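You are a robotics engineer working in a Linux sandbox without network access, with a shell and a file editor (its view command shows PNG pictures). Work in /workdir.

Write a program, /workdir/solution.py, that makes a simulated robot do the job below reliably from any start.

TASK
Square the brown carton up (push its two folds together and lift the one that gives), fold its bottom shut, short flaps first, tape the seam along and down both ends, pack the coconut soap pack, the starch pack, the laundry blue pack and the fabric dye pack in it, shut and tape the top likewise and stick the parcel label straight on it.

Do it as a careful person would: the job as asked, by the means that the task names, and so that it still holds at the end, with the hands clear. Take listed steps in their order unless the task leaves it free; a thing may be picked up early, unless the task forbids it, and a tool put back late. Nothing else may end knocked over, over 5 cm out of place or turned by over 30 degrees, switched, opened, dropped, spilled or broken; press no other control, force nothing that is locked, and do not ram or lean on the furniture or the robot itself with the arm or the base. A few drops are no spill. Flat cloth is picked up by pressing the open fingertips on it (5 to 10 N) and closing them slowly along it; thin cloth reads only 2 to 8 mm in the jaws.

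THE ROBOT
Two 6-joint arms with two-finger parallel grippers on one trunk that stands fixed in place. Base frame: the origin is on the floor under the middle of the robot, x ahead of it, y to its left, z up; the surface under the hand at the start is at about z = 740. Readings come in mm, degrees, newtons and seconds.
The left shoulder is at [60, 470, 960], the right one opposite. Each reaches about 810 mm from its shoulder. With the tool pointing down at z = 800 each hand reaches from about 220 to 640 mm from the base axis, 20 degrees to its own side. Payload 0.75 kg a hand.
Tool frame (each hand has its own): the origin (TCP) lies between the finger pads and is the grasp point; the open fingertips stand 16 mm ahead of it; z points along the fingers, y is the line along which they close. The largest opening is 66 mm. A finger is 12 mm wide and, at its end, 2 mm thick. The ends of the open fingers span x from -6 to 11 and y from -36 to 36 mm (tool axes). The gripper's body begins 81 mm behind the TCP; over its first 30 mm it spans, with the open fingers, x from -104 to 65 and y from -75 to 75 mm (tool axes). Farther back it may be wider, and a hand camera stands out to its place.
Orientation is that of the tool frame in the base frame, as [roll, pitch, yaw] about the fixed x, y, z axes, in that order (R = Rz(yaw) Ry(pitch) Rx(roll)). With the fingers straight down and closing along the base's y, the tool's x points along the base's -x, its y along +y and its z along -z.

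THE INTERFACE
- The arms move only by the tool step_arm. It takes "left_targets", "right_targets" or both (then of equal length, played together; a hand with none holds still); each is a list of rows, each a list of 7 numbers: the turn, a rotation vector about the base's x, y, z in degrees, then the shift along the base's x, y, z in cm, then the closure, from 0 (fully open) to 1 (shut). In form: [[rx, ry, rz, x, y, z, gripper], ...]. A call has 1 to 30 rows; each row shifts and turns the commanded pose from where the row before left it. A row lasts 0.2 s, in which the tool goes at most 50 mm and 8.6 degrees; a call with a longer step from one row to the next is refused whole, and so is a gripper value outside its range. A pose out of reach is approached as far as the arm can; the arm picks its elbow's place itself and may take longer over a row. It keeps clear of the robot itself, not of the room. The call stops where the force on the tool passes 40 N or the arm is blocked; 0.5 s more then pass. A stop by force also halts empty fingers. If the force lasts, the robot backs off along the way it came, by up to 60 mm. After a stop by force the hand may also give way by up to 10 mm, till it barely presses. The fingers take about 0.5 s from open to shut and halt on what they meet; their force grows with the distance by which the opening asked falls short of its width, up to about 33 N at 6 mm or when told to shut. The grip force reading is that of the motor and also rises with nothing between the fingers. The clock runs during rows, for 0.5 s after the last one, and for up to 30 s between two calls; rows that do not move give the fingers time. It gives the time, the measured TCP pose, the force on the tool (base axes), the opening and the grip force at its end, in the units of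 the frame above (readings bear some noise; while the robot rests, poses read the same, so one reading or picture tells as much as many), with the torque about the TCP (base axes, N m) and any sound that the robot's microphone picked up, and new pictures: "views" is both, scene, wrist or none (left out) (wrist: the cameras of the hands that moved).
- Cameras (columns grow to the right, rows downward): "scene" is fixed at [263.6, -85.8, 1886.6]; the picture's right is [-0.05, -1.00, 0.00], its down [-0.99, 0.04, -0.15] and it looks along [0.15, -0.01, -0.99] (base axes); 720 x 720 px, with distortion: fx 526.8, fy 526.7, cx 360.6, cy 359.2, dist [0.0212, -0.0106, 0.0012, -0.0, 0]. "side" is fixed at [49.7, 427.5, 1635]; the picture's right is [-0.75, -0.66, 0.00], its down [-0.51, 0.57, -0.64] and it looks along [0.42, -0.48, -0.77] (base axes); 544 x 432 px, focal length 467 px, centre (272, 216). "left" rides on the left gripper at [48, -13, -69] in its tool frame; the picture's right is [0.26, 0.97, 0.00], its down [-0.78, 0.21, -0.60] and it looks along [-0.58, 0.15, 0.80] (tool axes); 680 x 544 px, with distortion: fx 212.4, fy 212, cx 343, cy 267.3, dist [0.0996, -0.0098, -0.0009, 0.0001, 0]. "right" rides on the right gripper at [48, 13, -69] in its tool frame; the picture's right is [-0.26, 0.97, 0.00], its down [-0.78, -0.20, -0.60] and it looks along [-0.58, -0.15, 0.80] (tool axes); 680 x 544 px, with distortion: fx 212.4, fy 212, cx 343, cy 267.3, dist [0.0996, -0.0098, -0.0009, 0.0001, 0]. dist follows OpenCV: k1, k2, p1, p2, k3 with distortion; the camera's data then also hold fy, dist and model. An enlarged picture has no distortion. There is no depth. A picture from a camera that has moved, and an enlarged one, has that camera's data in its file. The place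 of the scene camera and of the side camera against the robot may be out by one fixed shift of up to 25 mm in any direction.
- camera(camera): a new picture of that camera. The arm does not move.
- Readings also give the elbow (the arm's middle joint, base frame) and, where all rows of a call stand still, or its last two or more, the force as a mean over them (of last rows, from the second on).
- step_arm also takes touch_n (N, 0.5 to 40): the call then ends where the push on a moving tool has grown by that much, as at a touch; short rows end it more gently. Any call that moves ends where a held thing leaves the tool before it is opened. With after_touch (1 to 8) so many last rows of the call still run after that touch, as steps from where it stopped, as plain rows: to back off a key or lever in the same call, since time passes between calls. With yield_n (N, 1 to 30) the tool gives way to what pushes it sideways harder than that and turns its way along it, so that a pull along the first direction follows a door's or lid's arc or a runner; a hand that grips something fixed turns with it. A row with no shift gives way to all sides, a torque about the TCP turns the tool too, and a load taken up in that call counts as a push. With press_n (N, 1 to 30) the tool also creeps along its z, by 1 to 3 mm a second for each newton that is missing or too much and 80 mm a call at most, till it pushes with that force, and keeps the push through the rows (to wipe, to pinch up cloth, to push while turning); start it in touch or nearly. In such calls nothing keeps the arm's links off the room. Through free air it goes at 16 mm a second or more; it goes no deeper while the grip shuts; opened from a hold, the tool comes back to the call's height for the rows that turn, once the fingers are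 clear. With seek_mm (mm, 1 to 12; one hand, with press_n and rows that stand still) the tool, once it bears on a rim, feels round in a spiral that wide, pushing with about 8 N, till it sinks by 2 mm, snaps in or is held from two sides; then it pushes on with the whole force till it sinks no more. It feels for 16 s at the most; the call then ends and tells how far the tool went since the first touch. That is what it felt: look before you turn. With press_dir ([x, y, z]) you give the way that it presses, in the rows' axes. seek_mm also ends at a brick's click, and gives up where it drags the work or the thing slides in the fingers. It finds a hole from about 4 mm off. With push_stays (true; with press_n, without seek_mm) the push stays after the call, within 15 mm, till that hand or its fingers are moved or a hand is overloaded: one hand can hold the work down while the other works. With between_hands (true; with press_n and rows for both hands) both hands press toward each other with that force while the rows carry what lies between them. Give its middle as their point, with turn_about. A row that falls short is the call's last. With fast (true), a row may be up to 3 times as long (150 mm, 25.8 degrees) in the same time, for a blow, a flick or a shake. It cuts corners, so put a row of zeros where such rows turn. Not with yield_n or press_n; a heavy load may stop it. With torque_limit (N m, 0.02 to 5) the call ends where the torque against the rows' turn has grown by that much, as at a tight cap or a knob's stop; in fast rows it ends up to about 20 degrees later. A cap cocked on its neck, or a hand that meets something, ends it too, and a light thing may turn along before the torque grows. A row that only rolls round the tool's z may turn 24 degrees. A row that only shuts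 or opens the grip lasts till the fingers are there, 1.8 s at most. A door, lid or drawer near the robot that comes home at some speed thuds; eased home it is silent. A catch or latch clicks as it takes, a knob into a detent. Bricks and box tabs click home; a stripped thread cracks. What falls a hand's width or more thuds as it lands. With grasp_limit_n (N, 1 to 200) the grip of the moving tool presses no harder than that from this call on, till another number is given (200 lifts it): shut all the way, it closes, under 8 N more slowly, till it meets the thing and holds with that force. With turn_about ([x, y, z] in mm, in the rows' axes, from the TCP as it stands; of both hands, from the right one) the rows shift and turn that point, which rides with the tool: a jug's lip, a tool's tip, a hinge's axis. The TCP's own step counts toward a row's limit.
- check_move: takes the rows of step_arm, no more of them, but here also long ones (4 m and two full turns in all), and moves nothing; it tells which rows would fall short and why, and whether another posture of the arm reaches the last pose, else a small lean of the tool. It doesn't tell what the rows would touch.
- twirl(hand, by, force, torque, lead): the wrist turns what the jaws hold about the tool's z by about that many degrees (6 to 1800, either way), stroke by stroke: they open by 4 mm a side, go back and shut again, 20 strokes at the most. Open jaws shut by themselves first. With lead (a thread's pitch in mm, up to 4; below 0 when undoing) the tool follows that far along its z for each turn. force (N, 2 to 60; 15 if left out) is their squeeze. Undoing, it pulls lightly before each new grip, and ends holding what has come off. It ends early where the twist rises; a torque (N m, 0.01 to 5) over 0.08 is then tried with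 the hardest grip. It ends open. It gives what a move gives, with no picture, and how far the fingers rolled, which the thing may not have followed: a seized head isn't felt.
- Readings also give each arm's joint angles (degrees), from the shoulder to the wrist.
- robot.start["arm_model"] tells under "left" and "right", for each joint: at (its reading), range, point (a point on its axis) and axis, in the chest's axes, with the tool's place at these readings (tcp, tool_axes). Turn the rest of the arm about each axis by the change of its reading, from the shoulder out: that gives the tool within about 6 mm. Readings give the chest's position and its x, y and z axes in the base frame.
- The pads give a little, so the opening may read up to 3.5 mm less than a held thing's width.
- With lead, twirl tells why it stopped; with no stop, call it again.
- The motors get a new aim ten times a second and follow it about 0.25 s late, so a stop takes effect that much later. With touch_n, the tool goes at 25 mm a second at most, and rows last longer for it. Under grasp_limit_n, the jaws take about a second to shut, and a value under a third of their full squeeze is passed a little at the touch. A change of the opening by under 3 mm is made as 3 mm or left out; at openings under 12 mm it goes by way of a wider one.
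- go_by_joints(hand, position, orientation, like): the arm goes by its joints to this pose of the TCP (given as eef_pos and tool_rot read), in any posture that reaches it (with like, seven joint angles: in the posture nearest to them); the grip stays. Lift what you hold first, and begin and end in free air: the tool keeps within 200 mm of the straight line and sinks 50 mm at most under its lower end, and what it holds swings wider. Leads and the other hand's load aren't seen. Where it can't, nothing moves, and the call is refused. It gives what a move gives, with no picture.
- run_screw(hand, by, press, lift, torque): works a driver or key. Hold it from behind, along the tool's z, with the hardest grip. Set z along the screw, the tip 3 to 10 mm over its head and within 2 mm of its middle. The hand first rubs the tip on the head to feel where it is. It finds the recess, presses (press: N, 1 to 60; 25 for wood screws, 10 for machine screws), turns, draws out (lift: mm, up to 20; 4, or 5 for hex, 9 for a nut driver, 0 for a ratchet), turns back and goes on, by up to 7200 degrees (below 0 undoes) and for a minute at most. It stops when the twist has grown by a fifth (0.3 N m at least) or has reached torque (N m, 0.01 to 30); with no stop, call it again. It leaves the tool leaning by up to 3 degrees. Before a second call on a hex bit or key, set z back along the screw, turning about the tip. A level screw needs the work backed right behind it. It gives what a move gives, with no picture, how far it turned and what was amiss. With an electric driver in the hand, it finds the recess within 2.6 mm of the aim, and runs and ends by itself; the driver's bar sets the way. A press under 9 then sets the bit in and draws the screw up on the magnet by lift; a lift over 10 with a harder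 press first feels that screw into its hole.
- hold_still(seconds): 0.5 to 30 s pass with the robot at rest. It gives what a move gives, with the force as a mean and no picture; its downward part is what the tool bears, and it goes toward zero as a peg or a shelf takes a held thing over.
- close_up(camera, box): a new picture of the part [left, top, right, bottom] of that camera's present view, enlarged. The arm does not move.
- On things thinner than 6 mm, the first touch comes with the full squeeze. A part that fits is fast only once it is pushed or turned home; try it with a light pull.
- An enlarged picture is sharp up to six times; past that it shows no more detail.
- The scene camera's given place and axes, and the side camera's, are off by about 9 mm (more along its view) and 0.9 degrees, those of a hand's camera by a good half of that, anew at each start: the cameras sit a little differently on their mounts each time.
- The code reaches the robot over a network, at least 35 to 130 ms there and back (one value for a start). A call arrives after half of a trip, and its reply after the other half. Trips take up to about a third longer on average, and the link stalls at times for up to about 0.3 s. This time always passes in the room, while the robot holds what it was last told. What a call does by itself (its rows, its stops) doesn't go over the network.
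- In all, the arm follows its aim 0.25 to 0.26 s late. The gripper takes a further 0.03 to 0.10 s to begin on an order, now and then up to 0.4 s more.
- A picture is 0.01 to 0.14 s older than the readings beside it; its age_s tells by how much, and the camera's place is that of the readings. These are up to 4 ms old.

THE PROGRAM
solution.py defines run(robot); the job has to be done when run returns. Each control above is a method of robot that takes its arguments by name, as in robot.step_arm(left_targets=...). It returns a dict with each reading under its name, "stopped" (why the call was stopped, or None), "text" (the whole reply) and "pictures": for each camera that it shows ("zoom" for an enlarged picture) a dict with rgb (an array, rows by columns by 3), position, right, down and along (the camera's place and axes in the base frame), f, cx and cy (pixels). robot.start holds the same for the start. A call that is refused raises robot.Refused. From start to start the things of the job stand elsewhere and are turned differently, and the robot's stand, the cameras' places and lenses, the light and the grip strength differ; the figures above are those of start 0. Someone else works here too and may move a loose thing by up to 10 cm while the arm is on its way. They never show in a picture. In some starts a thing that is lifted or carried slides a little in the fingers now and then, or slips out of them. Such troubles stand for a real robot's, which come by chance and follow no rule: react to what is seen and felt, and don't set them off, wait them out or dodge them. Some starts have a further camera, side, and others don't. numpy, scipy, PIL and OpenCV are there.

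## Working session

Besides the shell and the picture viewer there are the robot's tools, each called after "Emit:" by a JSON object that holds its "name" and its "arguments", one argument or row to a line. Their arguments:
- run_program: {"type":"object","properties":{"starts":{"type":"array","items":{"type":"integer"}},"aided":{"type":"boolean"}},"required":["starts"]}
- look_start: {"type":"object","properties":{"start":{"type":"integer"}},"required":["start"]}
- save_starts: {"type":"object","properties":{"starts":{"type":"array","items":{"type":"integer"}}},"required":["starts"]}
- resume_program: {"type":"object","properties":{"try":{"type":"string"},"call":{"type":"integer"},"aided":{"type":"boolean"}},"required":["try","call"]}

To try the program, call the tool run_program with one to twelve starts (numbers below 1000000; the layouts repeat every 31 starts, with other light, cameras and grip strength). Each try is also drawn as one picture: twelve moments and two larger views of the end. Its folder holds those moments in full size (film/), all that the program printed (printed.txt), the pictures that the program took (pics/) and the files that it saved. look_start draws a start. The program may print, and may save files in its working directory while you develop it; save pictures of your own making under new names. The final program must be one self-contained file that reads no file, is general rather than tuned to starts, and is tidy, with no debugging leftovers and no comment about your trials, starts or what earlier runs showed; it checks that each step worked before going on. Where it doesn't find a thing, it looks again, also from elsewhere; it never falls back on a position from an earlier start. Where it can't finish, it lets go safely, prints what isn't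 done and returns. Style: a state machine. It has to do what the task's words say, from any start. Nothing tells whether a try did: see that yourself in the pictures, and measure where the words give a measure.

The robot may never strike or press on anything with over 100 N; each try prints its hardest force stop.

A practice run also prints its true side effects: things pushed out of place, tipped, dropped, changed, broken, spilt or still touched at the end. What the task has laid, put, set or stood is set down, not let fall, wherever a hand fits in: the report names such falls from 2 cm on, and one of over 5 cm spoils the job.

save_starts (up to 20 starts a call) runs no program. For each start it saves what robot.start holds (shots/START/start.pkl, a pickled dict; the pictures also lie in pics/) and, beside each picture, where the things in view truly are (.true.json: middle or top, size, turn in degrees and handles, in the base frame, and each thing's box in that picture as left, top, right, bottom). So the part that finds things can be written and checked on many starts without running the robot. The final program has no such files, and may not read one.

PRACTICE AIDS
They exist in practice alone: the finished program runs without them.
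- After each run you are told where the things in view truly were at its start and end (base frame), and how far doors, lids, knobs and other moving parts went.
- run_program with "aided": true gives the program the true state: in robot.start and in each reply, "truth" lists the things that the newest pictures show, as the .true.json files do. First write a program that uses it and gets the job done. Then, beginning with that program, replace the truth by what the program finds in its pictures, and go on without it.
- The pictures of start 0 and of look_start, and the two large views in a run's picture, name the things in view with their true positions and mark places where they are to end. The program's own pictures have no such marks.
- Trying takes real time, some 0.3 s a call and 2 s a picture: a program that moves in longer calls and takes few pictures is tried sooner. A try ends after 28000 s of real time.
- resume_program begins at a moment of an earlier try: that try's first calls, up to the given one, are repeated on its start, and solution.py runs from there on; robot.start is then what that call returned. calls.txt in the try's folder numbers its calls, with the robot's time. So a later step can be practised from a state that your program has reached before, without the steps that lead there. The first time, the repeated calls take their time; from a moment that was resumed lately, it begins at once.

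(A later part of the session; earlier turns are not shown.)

```bash
cd /workdir && sed -n 1,560p src/d_job.py
```

```text
# ------------------------------------------------------------------ the job

STEPS = ("square the carton up", "fold the bottom shut", "tape the bottom", *[f"pack the {name}" for name in PACKS],
         "fold the top shut", "tape the top", "put the tape gun back", "stick the label on")
SEAM_HEIGHT = {"bottom": 179.0, "top": 105.5}           # of the shut flaps, with that face of the carton up
SPREAD = {"bottom": 0, "top": -38}                      # how far in the long flaps stand before they are folded
TAPE_DOWN = {"bottom": (54, 50), "top": (45, 43)}       # how far down the near and the far end the roller goes
GUN_LEAN, GUN_ANGLE = 15.0, 35.0                        # of the fingers toward the nose: picking up, and in use
GUN_WEIGHT, GUN_NOSE, ROLLER_RADIUS = 4.5, 191.0, 12.0
GUN_GRIP, GUN_BALANCE = vec(55.5, 0, -7), vec(110, 10, 0)
GUN_DISCS = vec((-50, 0, 12), (-10, 0, 12), (30, 0, 12), (70, 0, 14), (*GUN_ROLL[:2], 54), (190, -15, 25), (*GUN_ROLLER[:2], 14))
GUN_FINGERS = vec((GUN_GRIP[0] - 10, 0, 38))            # the room that they take at the handle, as a disc likewise
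BERTH = {"bottom": 105, "top": 85}                      # that its grip and its roll need from the standing carton
ROLLING = END_WALL + ROLLER_RADIUS                      # where the roller's middle is on an end wall
WALL_TILT, WALL_TWIST = {1: -4, -1: 64}, {1: 10, -1: 8} # of the gun on the near and the far end; of the hand beyond that
FLOOR, PACK_BITE = 7.5, 16.0
PACKING = {                                             # place in the carton, lean of the hand that puts it there
    "coconut soap pack": (52, -35, 25), "starch pack": (52, 35, 25),
    "laundry blue pack": (-48, -35, -6), "fabric dye pack": (-48, 35, -6),
}
LABEL_ASIDE = 29.0
FINGER_CORNER = vec(-6, 0, 16)
BACK_OF_TABLE = Block(Place(900, 0, 0), 500, 2000, 450)
BEYOND_CARTON = (vec(-40, 400, 390), vec(-150, 300, 450), vec(60, 330, 440))    # a hand camera's places, from the left
OVERHEAD = ((-50, 400, Y), (-90, 420, X), (40, 330, Y))                         # its places ahead and up, and its wide way


def room(block, G, discs):
    """The gap between a block and discs (x, y, radius) that go with a thing at G."""
    return block.distance(G.placed(discs * [1, 1, 0]), discs[:, 2])


def crowding(K, face, G):
    """How much too near the gun lying at G is to the carton standing at K."""
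    return max(0, BERTH[face] - Block(K, 227, 157, 200).distance(G.placed(vec(GUN_GRIP, GUN_ROLL))))


class Folds(namedtuple("Folds", "K near back rest floor", defaults=(2.0, 0.0))):
    """The poses that square up the carton lying at K.

    The hands work at near along the folds, the left one leant across by back;
    rest and floor are the heights at which the left and the right one feel the table.
    """

    def post(self, u, z=0, lean=29, push=0):
        """The shut left hand, as a stop for the left fold."""
        K = self.K
        R = turn(K.u * self.back) @ leaning(-K.u, (-K.u, lean))
        return Way(K.at(u, self.near, self.rest + z), R, 1.0, (K.u - Z / 4) * push)

    def guard(self, angle):
        """The left hand, climbing the wall that rises over it."""
        height = np.interp(angle, [68, 78, 88, 100], [0, 16, 34, 58])
        return self.post(-114 + height / tan(angle), height, np.interp(angle, [68, 78, 88, 100], [29, 35, 42, 48]))

    def lifter(self, u, z, lean=10, push=0):
        """The corner of the right fingers, against the right fold."""
        K = self.K
        return Way(K.at(u, self.near, self.floor + z), leaning(-K.n, (K.u, lean)), 0.8, -K.u * push)

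    def arc(self, angle, inside):
        """The right hand with the wall raised by angle, that far inside the fold's circle."""
        r = WIDTH - inside
        return self.lifter(LENGTH / 2 + r * cos(angle), CARD + r * sin(angle), np.interp(angle, [20, 60], [10, 20]))

    def ways(self):
        return {"left": [self.post(-119, 90), self.post(-119), self.guard(100)],
                "right": [self.lifter(269, 90), self.lifter(269, 0), self.arc(100, 8)]}


class Job:
    """The steps of the job; each is a state of the machine and gives the next one."""

    def __init__(self, robot):
        self.body = Body(robot)
        self.eyes = Eyes(self.body)
        self.face, self.done = "bottom", set()
        self.seen = {}                                  # the last sighting of each thing
        self.carton = self.station = self.tray = self.feeder = self.folds = None
        self.gun_home = self.gun_aside = self.gun_axes = self.label_hold = None
        self.gun_handled = False                        # since it was last seen
        self.twist = self.droop = 0                     # of the hand that presses the roller on a wall
        self.strip_whole = False                        # whether the tape has sounded as if laid in one piece
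        self.label_down = False                         # whether the label has touched the carton

    # ---- looking

    def watching(self, hand, eye, target, wide):
        """The pose that puts a hand's camera at eye, aimed at target with its wide way about along wide."""
        arm, lens = self.body.arms[hand], self.eyes.lenses[hand][0]
        ways = [Way(eye + R @ (arm.point - lens), R) for R in (axes(target - eye, wide), axes(target - eye, -wide))]
        return self.body.choose(ways, lambda way: {hand: [way]}, 30)

    def park(self, *hands, attempt=0):
        """Takes hands aside, to where their cameras see the carton."""
        target = self.station.at(z=100) if self.station else vec(430, -30, TABLE)
        self.body.swing({hand: self.watching(hand, target * [1, 1, 0] + Z * TABLE + BEYOND_CARTON[attempt] * [1, -SIDE[hand], 1],
                                             target, X) for hand in hands})

    def find(self, things, near, reach, turns, viewpoint):
        """Looks for one of these things, from up to three viewpoints; viewpoint moves the hands and names the cameras."""
        views = []
        for attempt in range(3):
            views = views[-2:] + self.eyes.look(viewpoint(attempt), near.at(z=things[0].height), max(reach) + 200)
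            sighting = self.eyes.locate(views, things, near, reach, turns)
            if sighting.sure():
                self.seen[sighting.thing.name] = sighting
                return sighting
        raise Trouble(f"the {things[0].name} can't be made out")

    def from_aside(self, attempt, hands=HANDS):
        self.park(*hands, attempt=attempt)
        return ["scene", *hands]

    def find_carton(self, *things, near=None, hands=HANDS):
        sighting = self.find(things, near or self.seen["carton"].place, (130, 130), range(-48, 49, 6),
                             lambda attempt: self.from_aside(attempt, hands))
        self.carton = sighting.place
        return sighting

    def find_from_above(self, hand, thing, near, reach, turns):
        def viewpoint(attempt):
            ahead, up, wide = OVERHEAD[attempt]
            self.body.swing({hand: self.watching(hand, vec(min(near.centre[0], 500) + ahead, near.centre[1], TABLE + up),
                                                 near.at(z=thing.height), wide)})
            return ["scene", hand]

        return self.find([thing], near, reach, turns, viewpoint).place

    def find_gun(self):
        """Looks for the lying tape gun; where someone else has moved it, that is where it belongs from now on."""
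        before = self.seen["tape gun"].place if self.gun_home else Place(380, -330, 0)
        G = self.find_from_above("right", LYING_GUN, before, (230, 230), range(-180, 180, 6))
        if not self.gun_home or not (self.gun_handled or G.near(before, 20, 10)):
            self.gun_home = self.gun_aside = G
        self.gun_handled = False
        return G

    def find_label(self):
        L = self.find_from_above("right", flat_label(FEEDER[2]), Place(440, -490, 0), (200, 220), range(-48, 49, 6))
        self.feeder = Block(L.moved(FEEDER_AHEAD), *FEEDER)
        return L

    def track_carton(self):
        """Follows the shut carton, which the hands at work on it may have shifted."""
        thing = standing(self.face, 90, 90, 1)
        views = self.eyes.look(["scene"], self.carton.at(z=thing.height), 250)
        now = self.eyes.refine(views, thing, self.carton, thing.usual, (36, 24, 14, 8, 5, 4))
        if now.sure() and not now.place.near(self.carton, 5, 2):
            self.carton = now.place

    def confirm(self, name, *cameras):
        """Makes sure, with the hands close by, that a thing is still where it was seen; gives its place."""
        before = self.seen[name]
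        views = self.eyes.look(cameras, before.place.at(z=before.thing.height), 250)
        now = self.eyes.refine(views, before.thing, before.place, before.shape, (10, 6, 4))
        if now.support < 0.35 or np.linalg.norm(now.place.centre - before.place.centre) > 8 + 3 * now.doubt:
            raise Trouble(f"the {name} is no longer where it was seen")
        return now.place if now.sure() else before.place

    def tape_shows(self, height, *hands):
        """Whether tape is seen at that height: by the left hand on the far end wall, by the right hand on the near one."""
        K, top = self.carton, SEAM_HEIGHT[self.face]

        def facing(hand):
            end = SIDE[hand]
            ways = [self.watching(hand, K.at(end * (END_WALL + out), -end * aside, top + up), K.at(end * END_WALL, 0, top - 35), K.n)
                    for out, aside, up in ((150, 40, 110), (140, 80, 120), (130, 130, 130), (100, 140, 150))]
            return self.body.choose(ways, lambda way: {hand: [way]}, 6, [BACK_OF_TABLE])

        self.body.swing({hand: facing(hand) for hand in hands})
        views = self.eyes.look(hands, K.centre, 0)
        self.park(*hands)
        return all(self.eyes.taped(view, K, SIDE[view.camera], height) for view in views)

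    # ---- small moves

    def nudge(self, shifts, step=15):
        self.body.move({hand: Way(self.body.aim(hand)[0] + shift, push=ZERO) for hand, shift in shifts.items()}, step)

    def withdraw(self, *hands):
        """Backs hands off what they press, then along their fingers, and lifts them clear of the work."""
        body = self.body
        for hand in hands:
            (p, R), push = body.aim(hand), body.arms[hand].push
            toward = unit((SHOULDER[hand] - p) * [1, 1, 0])

            def plan(pull):
                free = p - unit(push) * 30 + toward * pull / 5 if push.any() else p
                back = free - R[:, 2] * 35 + toward * pull / 5
                high = back + Z * max(0, TABLE + 270 - back[2]) + toward * pull
                return {hand: [Way(way, R, push=ZERO) for way in (free, back, high)][0 if push.any() else 1:]}

            if p[2] < TABLE + 230 or push.any():
                body.move(plan(body.choose((0, 30, 60, 100, 150, 220), plan, 5)), 13)

    def set_down(self, *hands):
        """Lowers hands until something bears what they carry."""
        body = self.body
        while all(body.miss(hand)[2] < 8 and body.aim(hand)[0][2] > TABLE + 40 for hand in hands):
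            body.move({hand: Way(body.aim(hand)[0] - Z * 12) for hand in hands}, 12)

    def let_go(self, *hands):
        """Opens whatever the hands pinch and takes them away."""
        body = self.body
        for hand in hands:
            body.arms[hand].unload()
            if body.arms[hand].grip == 1 and body.opening(hand) > 2:
                body.grip(hand, max(0.0, 1 - (body.opening(hand) + 18) / FULL_OPENING), grasp_limit_n=200)
        self.withdraw(*hands)

    # ---- getting ready

    def get_ready(self):
        for hand in HANDS:
            self.body.take_over(hand, vec(350, -450 * SIDE[hand], 1080), leaning(Y))
        return self.calibrate

    def calibration_poses(self, hand, target, count):
        """Poses that show the target to a hand's camera, with the arm's joints as different as can be."""
        arm, lens = self.body.arms[hand], self.eyes.lenses[hand][0]
        toward = unit((SHOULDER[hand] - target) * [1, 1, 0])
        options = []
        for back, aside, roll, distance in product((-10, 15, 35, 50), (-45, -22, 0, 22, 45), range(0, 360, 45), (300, 390)):
            R = leaning(yaw(roll) @ Y, (toward, back), (np.cross(Z, toward), aside))
            way = Way(target + R @ (arm.point - lens - Z * distance), R)
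            if (way.p - R[:, 2] * HAND)[2] > TABLE + 300 and arm.leeway([way], [BACK_OF_TABLE]) > 12:
                options.append((arm.solve(way.p, way.R), way))
        options = [(q, way) for q, way in options if q[2] < 140]
        angles = np.array([q for q, _ in options]) * [1, 1, 1, 1, 1, 0.6]
        chosen = [np.linalg.norm(angles - angles.mean(0), axis=1).argmin()]
        while len(chosen) < count:
            chosen.append(np.linalg.norm(angles[:, None] - angles[chosen], axis=2).min(1).argmax())
        return [options[i][1] for i in sorted(chosen, key=lambda i: angles[i, 5])]

    def calibrate(self):
        """Learns how the arms and cameras truly sit from pictures of the flat carton."""
        body, eyes = self.body, self.eyes
        K = self.find([lying(FLAT, 0.2)], Place(450, 40, -90), (150, 240), range(-48, 49, 4),
                      lambda attempt: self.from_aside(attempt)[:1]).place
        middle = K.at(WIDTH / 2, 0, 10)
        views = eyes.look(["scene"], middle, 260)
        for hand in HANDS:
            for way in self.calibration_poses(hand, middle, 8):
                try:
                    body.swing({hand: way})
                except Blocked:
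                    self.park(hand)
                views += eyes.look([hand], middle, 0)
            self.park(hand)
            self.confirm("carton", "scene")
        self.seen["carton"] = self.seen["carton"]._replace(place=eyes.calibrate(K, views))
        return self.survey

    def survey(self):
        """Finds the tray, the tape gun and the label feeder, among which the carton is to be worked on."""
        near, packs = Place(480, 330, 0), []
        for name in PACKS:
            packs.append(self.find_from_above("left", lying_pack(name), near, (220, 240), range(-90, 90, 10)))
        heading = packs[0].heading + np.mean([wrap(P.heading - packs[0].heading, 180) for P in packs])
        self.tray = Block(Place(*np.mean([P.centre[:2] for P in packs], 0), heading), *TRAY)
        self.park("left")
        self.find_label()
        return self.size_up

    def choose_station(self, face, gun=None):
        """A place for the standing carton that both arms work well at, clear of the tray and of the gun."""
        def place(y):
            return Place(385, y, np.interp(y, [-70, 0], [-42, -34]) if face == "bottom" else -31)

        def cost(y):
            S = place(y)
            rim = np.array([S.at(u, n) for u in np.linspace(-114, 114, 13) for n in (-79, 0, 79)])
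            cramped = max(0, 18 - self.tray.distance(rim)) + (crowding(S, face, gun) / 2 if gun else 0)
            return cramped + abs(y - (-40 if face == "bottom" else -15)) / 10

        return place(min(range(-70, 21, 2), key=cost))

    # ---- squaring

    def size_up(self):
        """Picks the way of squaring the carton that the arms reach and that has the most room."""
        body = self.body
        G = self.find_gun()
        K = self.find_carton(lying(FLAT, 0.2), lying(20), lying(50)).place
        body.arms["right"].point = FINGER_CORNER
        felt = self.folds[3:] if self.folds else ()
        options = [Folds(K, *option, *felt) for option in ((0, 0), (-30, 0), (30, 0), (0, -15), (-35, 10), (-35, 20), (-35, 30))]
        ease = [min(6, body.ease(folds.ways())) for folds in options]
        body.arms["right"].unload()
        shifts = sorted((vec(x, y, 0) for x in range(0, -91, -5) for y in range(0, -91, -5)), key=np.linalg.norm)
        flat, station = Block(K.moved(WIDTH / 2), 374, 255, 60), self.choose_station("bottom")
        held = np.concatenate([GUN_DISCS, GUN_FINGERS])

        def shortfall(block, discs, shift, wanted):
            least = min(room(block, G.shifted(shift * k), discs) for k in (0.5, 1))
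            return max(0, min(wanted, room(block, G, discs)) - least)

        def effort(shift):
            cramped = shortfall(self.feeder, held, shift, 8) + shortfall(flat, GUN_DISCS, shift, 5)
            cramped += max(0, 350 - G.shifted(shift).at(*GUN_BALANCE)[0]) * shift.any()
            return np.linalg.norm(shift) + 30 * shift.any() + 10 * cramped + 5 * max(0, crowding(station, "bottom", G.shifted(shift)) - 5)

        efforts = [effort(shift) for shift in shifts]

        def cost(pair):
            i, j = pair
            folds = options[i]
            cramped = max(0, 4 + 4 * (j > 0) - room(Block(K.moved(290, folds.near), 42, 58, 60), G.shifted(shifts[j]), GUN_DISCS))
            cramped += max(0, 8 - self.tray.distance(K.placed(vec((-128, folds.near, 0)))))
            return efforts[j] + 10 * cramped + 40 * (6 - ease[i]) + i

        i, j = min(product(range(len(options)), range(len(shifts))), key=cost)
        self.folds, self.gun_aside = options[i], G.shifted(shifts[j])
        return self.make_room if j else self.square

    def make_room(self):
        self.slide_gun(self.gun_aside)
        return self.square

    def pinch_folds(self):
        """Feels for the table, pushes the two folds together at the right height and lifts the one that gives."""
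        body, F = self.body, self.folds
        body.move({"left": F.post(-119, -6 - body.miss("left")[2]), "right": F.lifter(269, -4 - body.miss("right")[2])}, 4)
        F = self.folds = F._replace(rest=body.pose("left")[0][2] - TABLE + 0.5, floor=body.pose("right")[0][2] - TABLE - 1)

        def above(height):
            return body.pose("right")[0][2] - TABLE - F.floor - height

        z, rise = 7.5, 0.0
        for _ in range(3):
            for _ in range(4):
                body.move({"left": F.post(-116), "right": [F.lifter(268, z + 4), F.lifter(268, z), F.lifter(261, z)]}, 4)
                if abs(above(8.3)) < 1.3:
                    break
                z -= 0.8 * above(8.3)
            body.move({"left": [F.post(-113), F.post(-110, push=13)],
                       "right": [F.lifter(259, z), F.lifter(245, z + rise, push=10)]}, 4)
            if above(4.5) > 0:
                break
            rise -= above(7)
        body.move({"right": F.lifter(240, z + rise + 22, push=10)}, 4)
        body.move({"left": [F.post(-110, push=push) for push in (11, 8, 4)],
                   "right": [F.arc(18, 24), F.arc(28, 15), F.arc(38, 9)]}, 6)

    def catch_fold(self, skew):
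        """Feels for the notch of a fold that is raised already."""
        body, F = self.body, self.folds
        for angle in skew + vec(1.5, 3, 0.5, 4.5):
            body.move({"left": F.post(-110), "right": F.arc(angle, -12)}, 8)
            body.move({"left": F.post(-110, push=5), "right": F.arc(angle, 16)}, 4)
            if body.miss("right") @ (F.K.u * cos(angle) + Z * sin(angle)) > 2.5:
                return
            body.move({"right": F.arc(angle, -12)}, 8)
        raise Trouble("the fingers do not find the fold")

    def square(self):
        """Opens the carton into a tube and folds it past square, so that it springs back to square."""
        body, F, K, skew = self.body, self.folds, self.folds.K, self.seen["carton"].shape[0]
        body.arms["right"].point = FINGER_CORNER
        entry = F.lifter(269, 9) if skew < 10 else F.arc(skew, -18)
        body.swing({"left": F.post(-119, 90), "right": Way(entry.p + Z * 81, entry.R, entry.grip)})
        self.confirm("carton", "scene", *HANDS)
        self.confirm("tape gun", "scene")
        body.move({"left": F.post(-119, 6), "right": entry}, 12)
        if skew < 10:
            self.pinch_folds()
            F, skew = self.folds, 42
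        else:
            self.catch_fold(skew)
        body.move({"left": F.post(-110), "right": [F.arc(a, 8) for a in np.linspace(skew + 6, 68, 4)]}, 8)
        angles = (73, 78, 83, 88, 94, 100)
        body.move({"left": [F.guard(a) for a in angles], "right": [F.arc(a, 8) for a in angles]}, 6)
        slide = np.interp(K.centre[1], [-70, 130], [55, 130])
        self.nudge({hand: K.u * slide for hand in HANDS}, 10)
        (held, R), start = body.aim("right"), body.aim("left")[0]

        def over(angle, up=0):
            """The right fingers bear down in the fold's notch, or else the carton would tip rather than bend."""
            radius, upright = np.interp(angle, [109, 125], [144, 150]), np.interp(angle, [97, 112], [0, 12])
            return Way(held + K.u * (radius * cos(angle) - 148 * cos(97)) + Z * (radius * sin(angle) - 148 * sin(97) + up),
                       turn(-K.n * upright) @ R)

        body.move({"left": [Way(start - K.u * 30 + Z * 10), Way(start - K.u * 140 + Z * 160)],
                   "right": [over(103), over(109)]}, 14)
        body.move({"right": [over(a) for a in np.linspace(109, 139, 5)]}, 8)
        body.wait(3)
        body.move({"right": [*[over(a) for a in np.linspace(139, 100, 6)], over(97, 30)]}, 8)
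        body.move({"right": over(60, 100)}, 14)
        body.arms["right"].unload()
        if self.find_carton(lying(83), lying(50), lying(20), lying(FLAT, 0.2), near=K.moved(slide)).shape[0] < 70:
            raise Trouble("the carton did not stay square")
        self.done.add("square the carton up")
        return self.stand_up

    def stand_up(self):
        body = self.body
        K, skew = self.carton, self.seen["carton"].shape[0]
        S = self.station = self.choose_station("bottom", self.gun_aside)
        before, after = np.stack([K.u, K.n, Z], 1), np.stack([S.u, -Z, S.n], 1)

        def plan(option):
            slant, aside = option
            first = K.at(WIDTH * cos(skew) + aside, -90, 1.5 * CARD + WIDTH * sin(skew))
            last = S.at(aside, WIDTH / 2 + CARD / 2, 216)
            ways = []
            for k in np.linspace(0, 1, 13):
                p = first + (last - first) * k
                p[2] = TABLE + 216 * sin(90 * k) + 155 * cos(90 * k) + 28
                frame = turn(turn_between(before, after) * k) @ before
                ways.append(Way(p, frame @ axes(vec(sin(slant), cos(slant), -tan(14 * (1 - k))), Z)))
            R, back = ways[0].R, first - ways[0].R[:, 2] * 62
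            return {"left": [Way(back + Z * 50, R, 0.25), Way(back - Z * 4, R), Way(first - Z * 2, R), *ways,
                             Way(last, ways[-1].R)]}

        ways = plan(body.choose([(20, 0), (14, 0), (7, 0), (24, -20), (26, -40), (30, -55)], plan))["left"]
        body.swing({"left": ways[0]})
        self.confirm("carton", "scene", "right")
        body.move({"left": ways[1:3]}, 14)
        body.settle("left")
        if body.grip("left", 1.0) > 7:
            raise Trouble("the flap is not in the fingers")
        body.move({"left": ways[3:-1]}, 18, 5)
        body.move({"left": ways[-1]}, 6)
        body.grip("left", 0.6)
        self.nudge({"left": -body.aim("left")[1][:, 2] * 80})
        self.find_carton(standing("bottom", 0, 0, 3), near=S)
        return self.fold_short_flaps

    # ---- shutting a face

    def fold_short_flaps(self):
        body = self.body
        K = self.carton
        hinge = SEAM_HEIGHT[self.face] - 7
        slant = 20

        def fork(hand, angle, along, grip, off=0.0):
            out = K.u * SIDE[hand]
            lean = np.interp(angle, [90, 150], [20, 7])
            z = -Z - out * tan(lean) + K.n * tan(slant)
            R = axes(z, np.cross(K.n, z))
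            p = K.at(SIDE[hand] * LENGTH / 2, 23 + 0.6 * slant, hinge) + (Z * cos(angle) - out * sin(angle)) * along
            p = p + (out * cos(angle) + Z * sin(angle)) * (CARD + off + 3 * sin(angle))
            return Way(p + R[:, 1] * (1 - grip) * FULL_OPENING / 2 * np.sign(R[:, 1] @ -out), R, grip)

        def both(poses, step):
            body.move({hand: [fork(hand, *pose) for pose in poses] for hand in HANDS}, step)

        def trial(option):
            nonlocal slant
            slant = option
            return {hand: [fork(hand, 0, 88, 0.1, 25), fork(hand, 150, 56, 1.0)] for hand in HANDS}

        slant = body.choose((20, 24, 28, 32, 36), trial)
        body.swing({hand: fork(hand, 0, 88, 0.1, 25) for hand in HANDS})
        self.confirm("carton", "scene", *HANDS)
        both([(0, 62, 0.1, 14)], 12)
        body.settle(*HANDS, within=2.5)
        both([(0, 62, 0.3), (10, 62, 0.3), (25, 61, 0.3), (45, 60, 0.3)], 5)
        both([(70, 58, 0.4), (90, 54, 0.4), (100, 48, 0.4)], 8)
        deepest = 150 if self.face == "bottom" else 146
        both([(100, 56, 1.0)] + [(a, 56, 1.0) for a in np.linspace(110, deepest, 4)], 7)
        body.move({hand: Way(push=(K.u * SIDE[hand] - Z) * 11) for hand in HANDS})
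        body.wait(20)
        body.move({hand: Way(push=ZERO) for hand in HANDS})
        both([(a, 56, 1.0) for a in (125, 100, 70)] + [(30, 100, 1.0)], 14)
        if self.find_carton(*[standing(self.face, 85, long) for long in (SPREAD[self.face], -5)]).shape[2::2].min() < 70:
            raise Trouble("a short flap did not stay folded")
        return self.fold_long_flaps

    def at_long_flap(self, K, hand, angle, along, off=0.0, push=0.0, lean=0.0):
        """A shut fingertip by a long flap folded in by angle: along it from its crease, and off its outer face."""
        out = -K.n * SIDE[hand]
        normal = out * cos(angle) + Z * sin(angle)
        aside = -SIDE[hand] * np.interp(abs(angle), [10, 55], [17 if off >= 0 else 4, 0])
        p = K.at(aside, -SIDE[hand] * WIDTH / 2, SEAM_HEIGHT[self.face] - CARD)
        p = p + (Z * cos(angle) - out * sin(angle)) * along + normal * (CARD + off)
        return Way(p, leaning(K.n, (K.u * SIDE[hand], 36), (out, lean)), 1.0, -normal * push)

    def fold_long_flaps(self):
        body, K = self.body, self.carton

        def ways(poses, more):
            return {hand: [self.at_long_flap(K, hand, *pose, lean + more) for *pose, lean in poses] for hand in HANDS}

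        folding = [(0, 56, 9, 0, 0), (10, 56, 8, 3, 0), (20, 56, 7, 6, 0), (30, 56, 5, 8, 0), (45, 56, 3, 9, 0),
                   (60, 55, 1, 10, 0), (75, 54, 0, 12, 0), (90, 54, 0, 14, 0)]
        leaving = [(75, 54, 0, 6, 0), (55, 56, 0, 0, 0), (25, 100, 0, 0, 0)]
        if self.face == "bottom":
            above, beside = (0, 110, 28, 0, 0), (0, 58, 24, 0, 0)
        else:
            above, beside = (0, 110, 72, 0, 20), (0, 36, 68, 0, 20)
            folding = [(-35, 56, 16, 0, 20), (-20, 56, 14, 2, 14), (0, 56, 12, 2, 5), *folding]
        more = body.choose((0, 4, 8, 12, 16), lambda more: ways([above, beside, *folding, *leaving], more), 2)
        body.swing({hand: way for hand, (way,) in ways([above], more).items()})
        self.confirm("carton", "scene", *HANDS)
        body.move(ways([beside], more), 14)
        body.move(ways(folding, more), 5)
        body.wait(4)
        body.move(ways(leaving, more), 12)
        if self.find_carton(standing(self.face, 88, 53, 12), standing(self.face, 85, 0, 12)).shape[1::2].min() < 35:
            raise Trouble("a long flap did not stay folded")
        self.done.add(f"fold the {self.face} shut")
        return self.fetch_gun

    # ---- the tape gun

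    def take_handle(self, at, force):
        body = self.body
        self.gun_handled = True
        self.done.discard("put the tape gun back")
        body.move({"right": at}, 15)
        body.settle("right")
        body.grip("right", 0.52, grasp_limit_n=200)
        if not 17 < body.grip("right", 1.0, grasp_limit_n=force) < 27:
            raise Trouble("the tape gun's handle is not in the fingers")

    def slide_gun(self, goal):
        """Takes the lying tape gun by its handle and slides it to the goal."""
        body, G = self.body, self.seen["tape gun"].place

        def plan(option):
            side, lean = option
            start, end, ways = G.at(GUN_BALANCE[0]), goal.at(GUN_BALANCE[0]), []
            for k in np.linspace(0, 1, 7):
                P = Place(*(start + (end - start) * k)[:2], G.heading + wrap(goal.heading - G.heading) * k).moved(-GUN_BALANCE[0])
                R = leaning(P.n * side, (-P.u, lean))
                ways.append(Way(P.at(*GUN_GRIP) + Z * GUN_HEIGHT + R @ FINGERTIPS, R))
            return {"right": [Way(ways[0].p + Z * 120, ways[0].R, 0.25), *ways, Way(ways[-1].p + Z * 120, R)]}

        option = body.choose([(side, lean) for lean in (GUN_LEAN, 8, 25) for side in (1, -1)], plan)
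        body.swing({"right": plan(option)["right"][0]})
        G = self.confirm("tape gun", "right")
        _, at, *sliding, above = plan(option)["right"]
        self.take_handle(at, 200)
        body.move({"right": sliding}, 10, 5)
        body.grip("right", 0.4)
        body.move({"right": above}, 15)
        if not self.find_gun().near(goal, 15, 12):
            raise Trouble("the tape gun did not slide to its place")

    def lifting(self, G):
        """The waypoints that raise the handle of the gun lying at G, with its nose on the table, and then lift it."""
        def plan(twist):
            H = Place(*G.at(*GUN_GRIP)[:2], G.heading + twist)
            ways = []
            for droop, lean in zip(np.linspace(0, GUN_ANGLE, 5), np.linspace(GUN_LEAN, 0, 5)):
                R = leaning(-H.n, (-H.u, lean))
                handle = Z * (GUN_HEIGHT + GUN_GRIP[2]) - H.u * GUN_NOSE
                ways.append(Way(H.at(GUN_NOSE) + turn(H.n * droop) @ handle + R @ FINGERTIPS, R))
            return {"right": [Way(ways[0].p + Z * 120, ways[0].R), *ways, Way(ways[-1].p + Z * 100 + X * 35, R)]}

        return plan(self.body.choose(sorted(range(-16, 17), key=abs), plan, 1.5))["right"]

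    def fetch_gun(self):
        """Grips the handle lightly and raises it, so that the gun swings in the jaws with its nose on the table."""
        body, arm, places = self.body, self.body.arms["right"], (self.gun_home, self.gun_aside)
```

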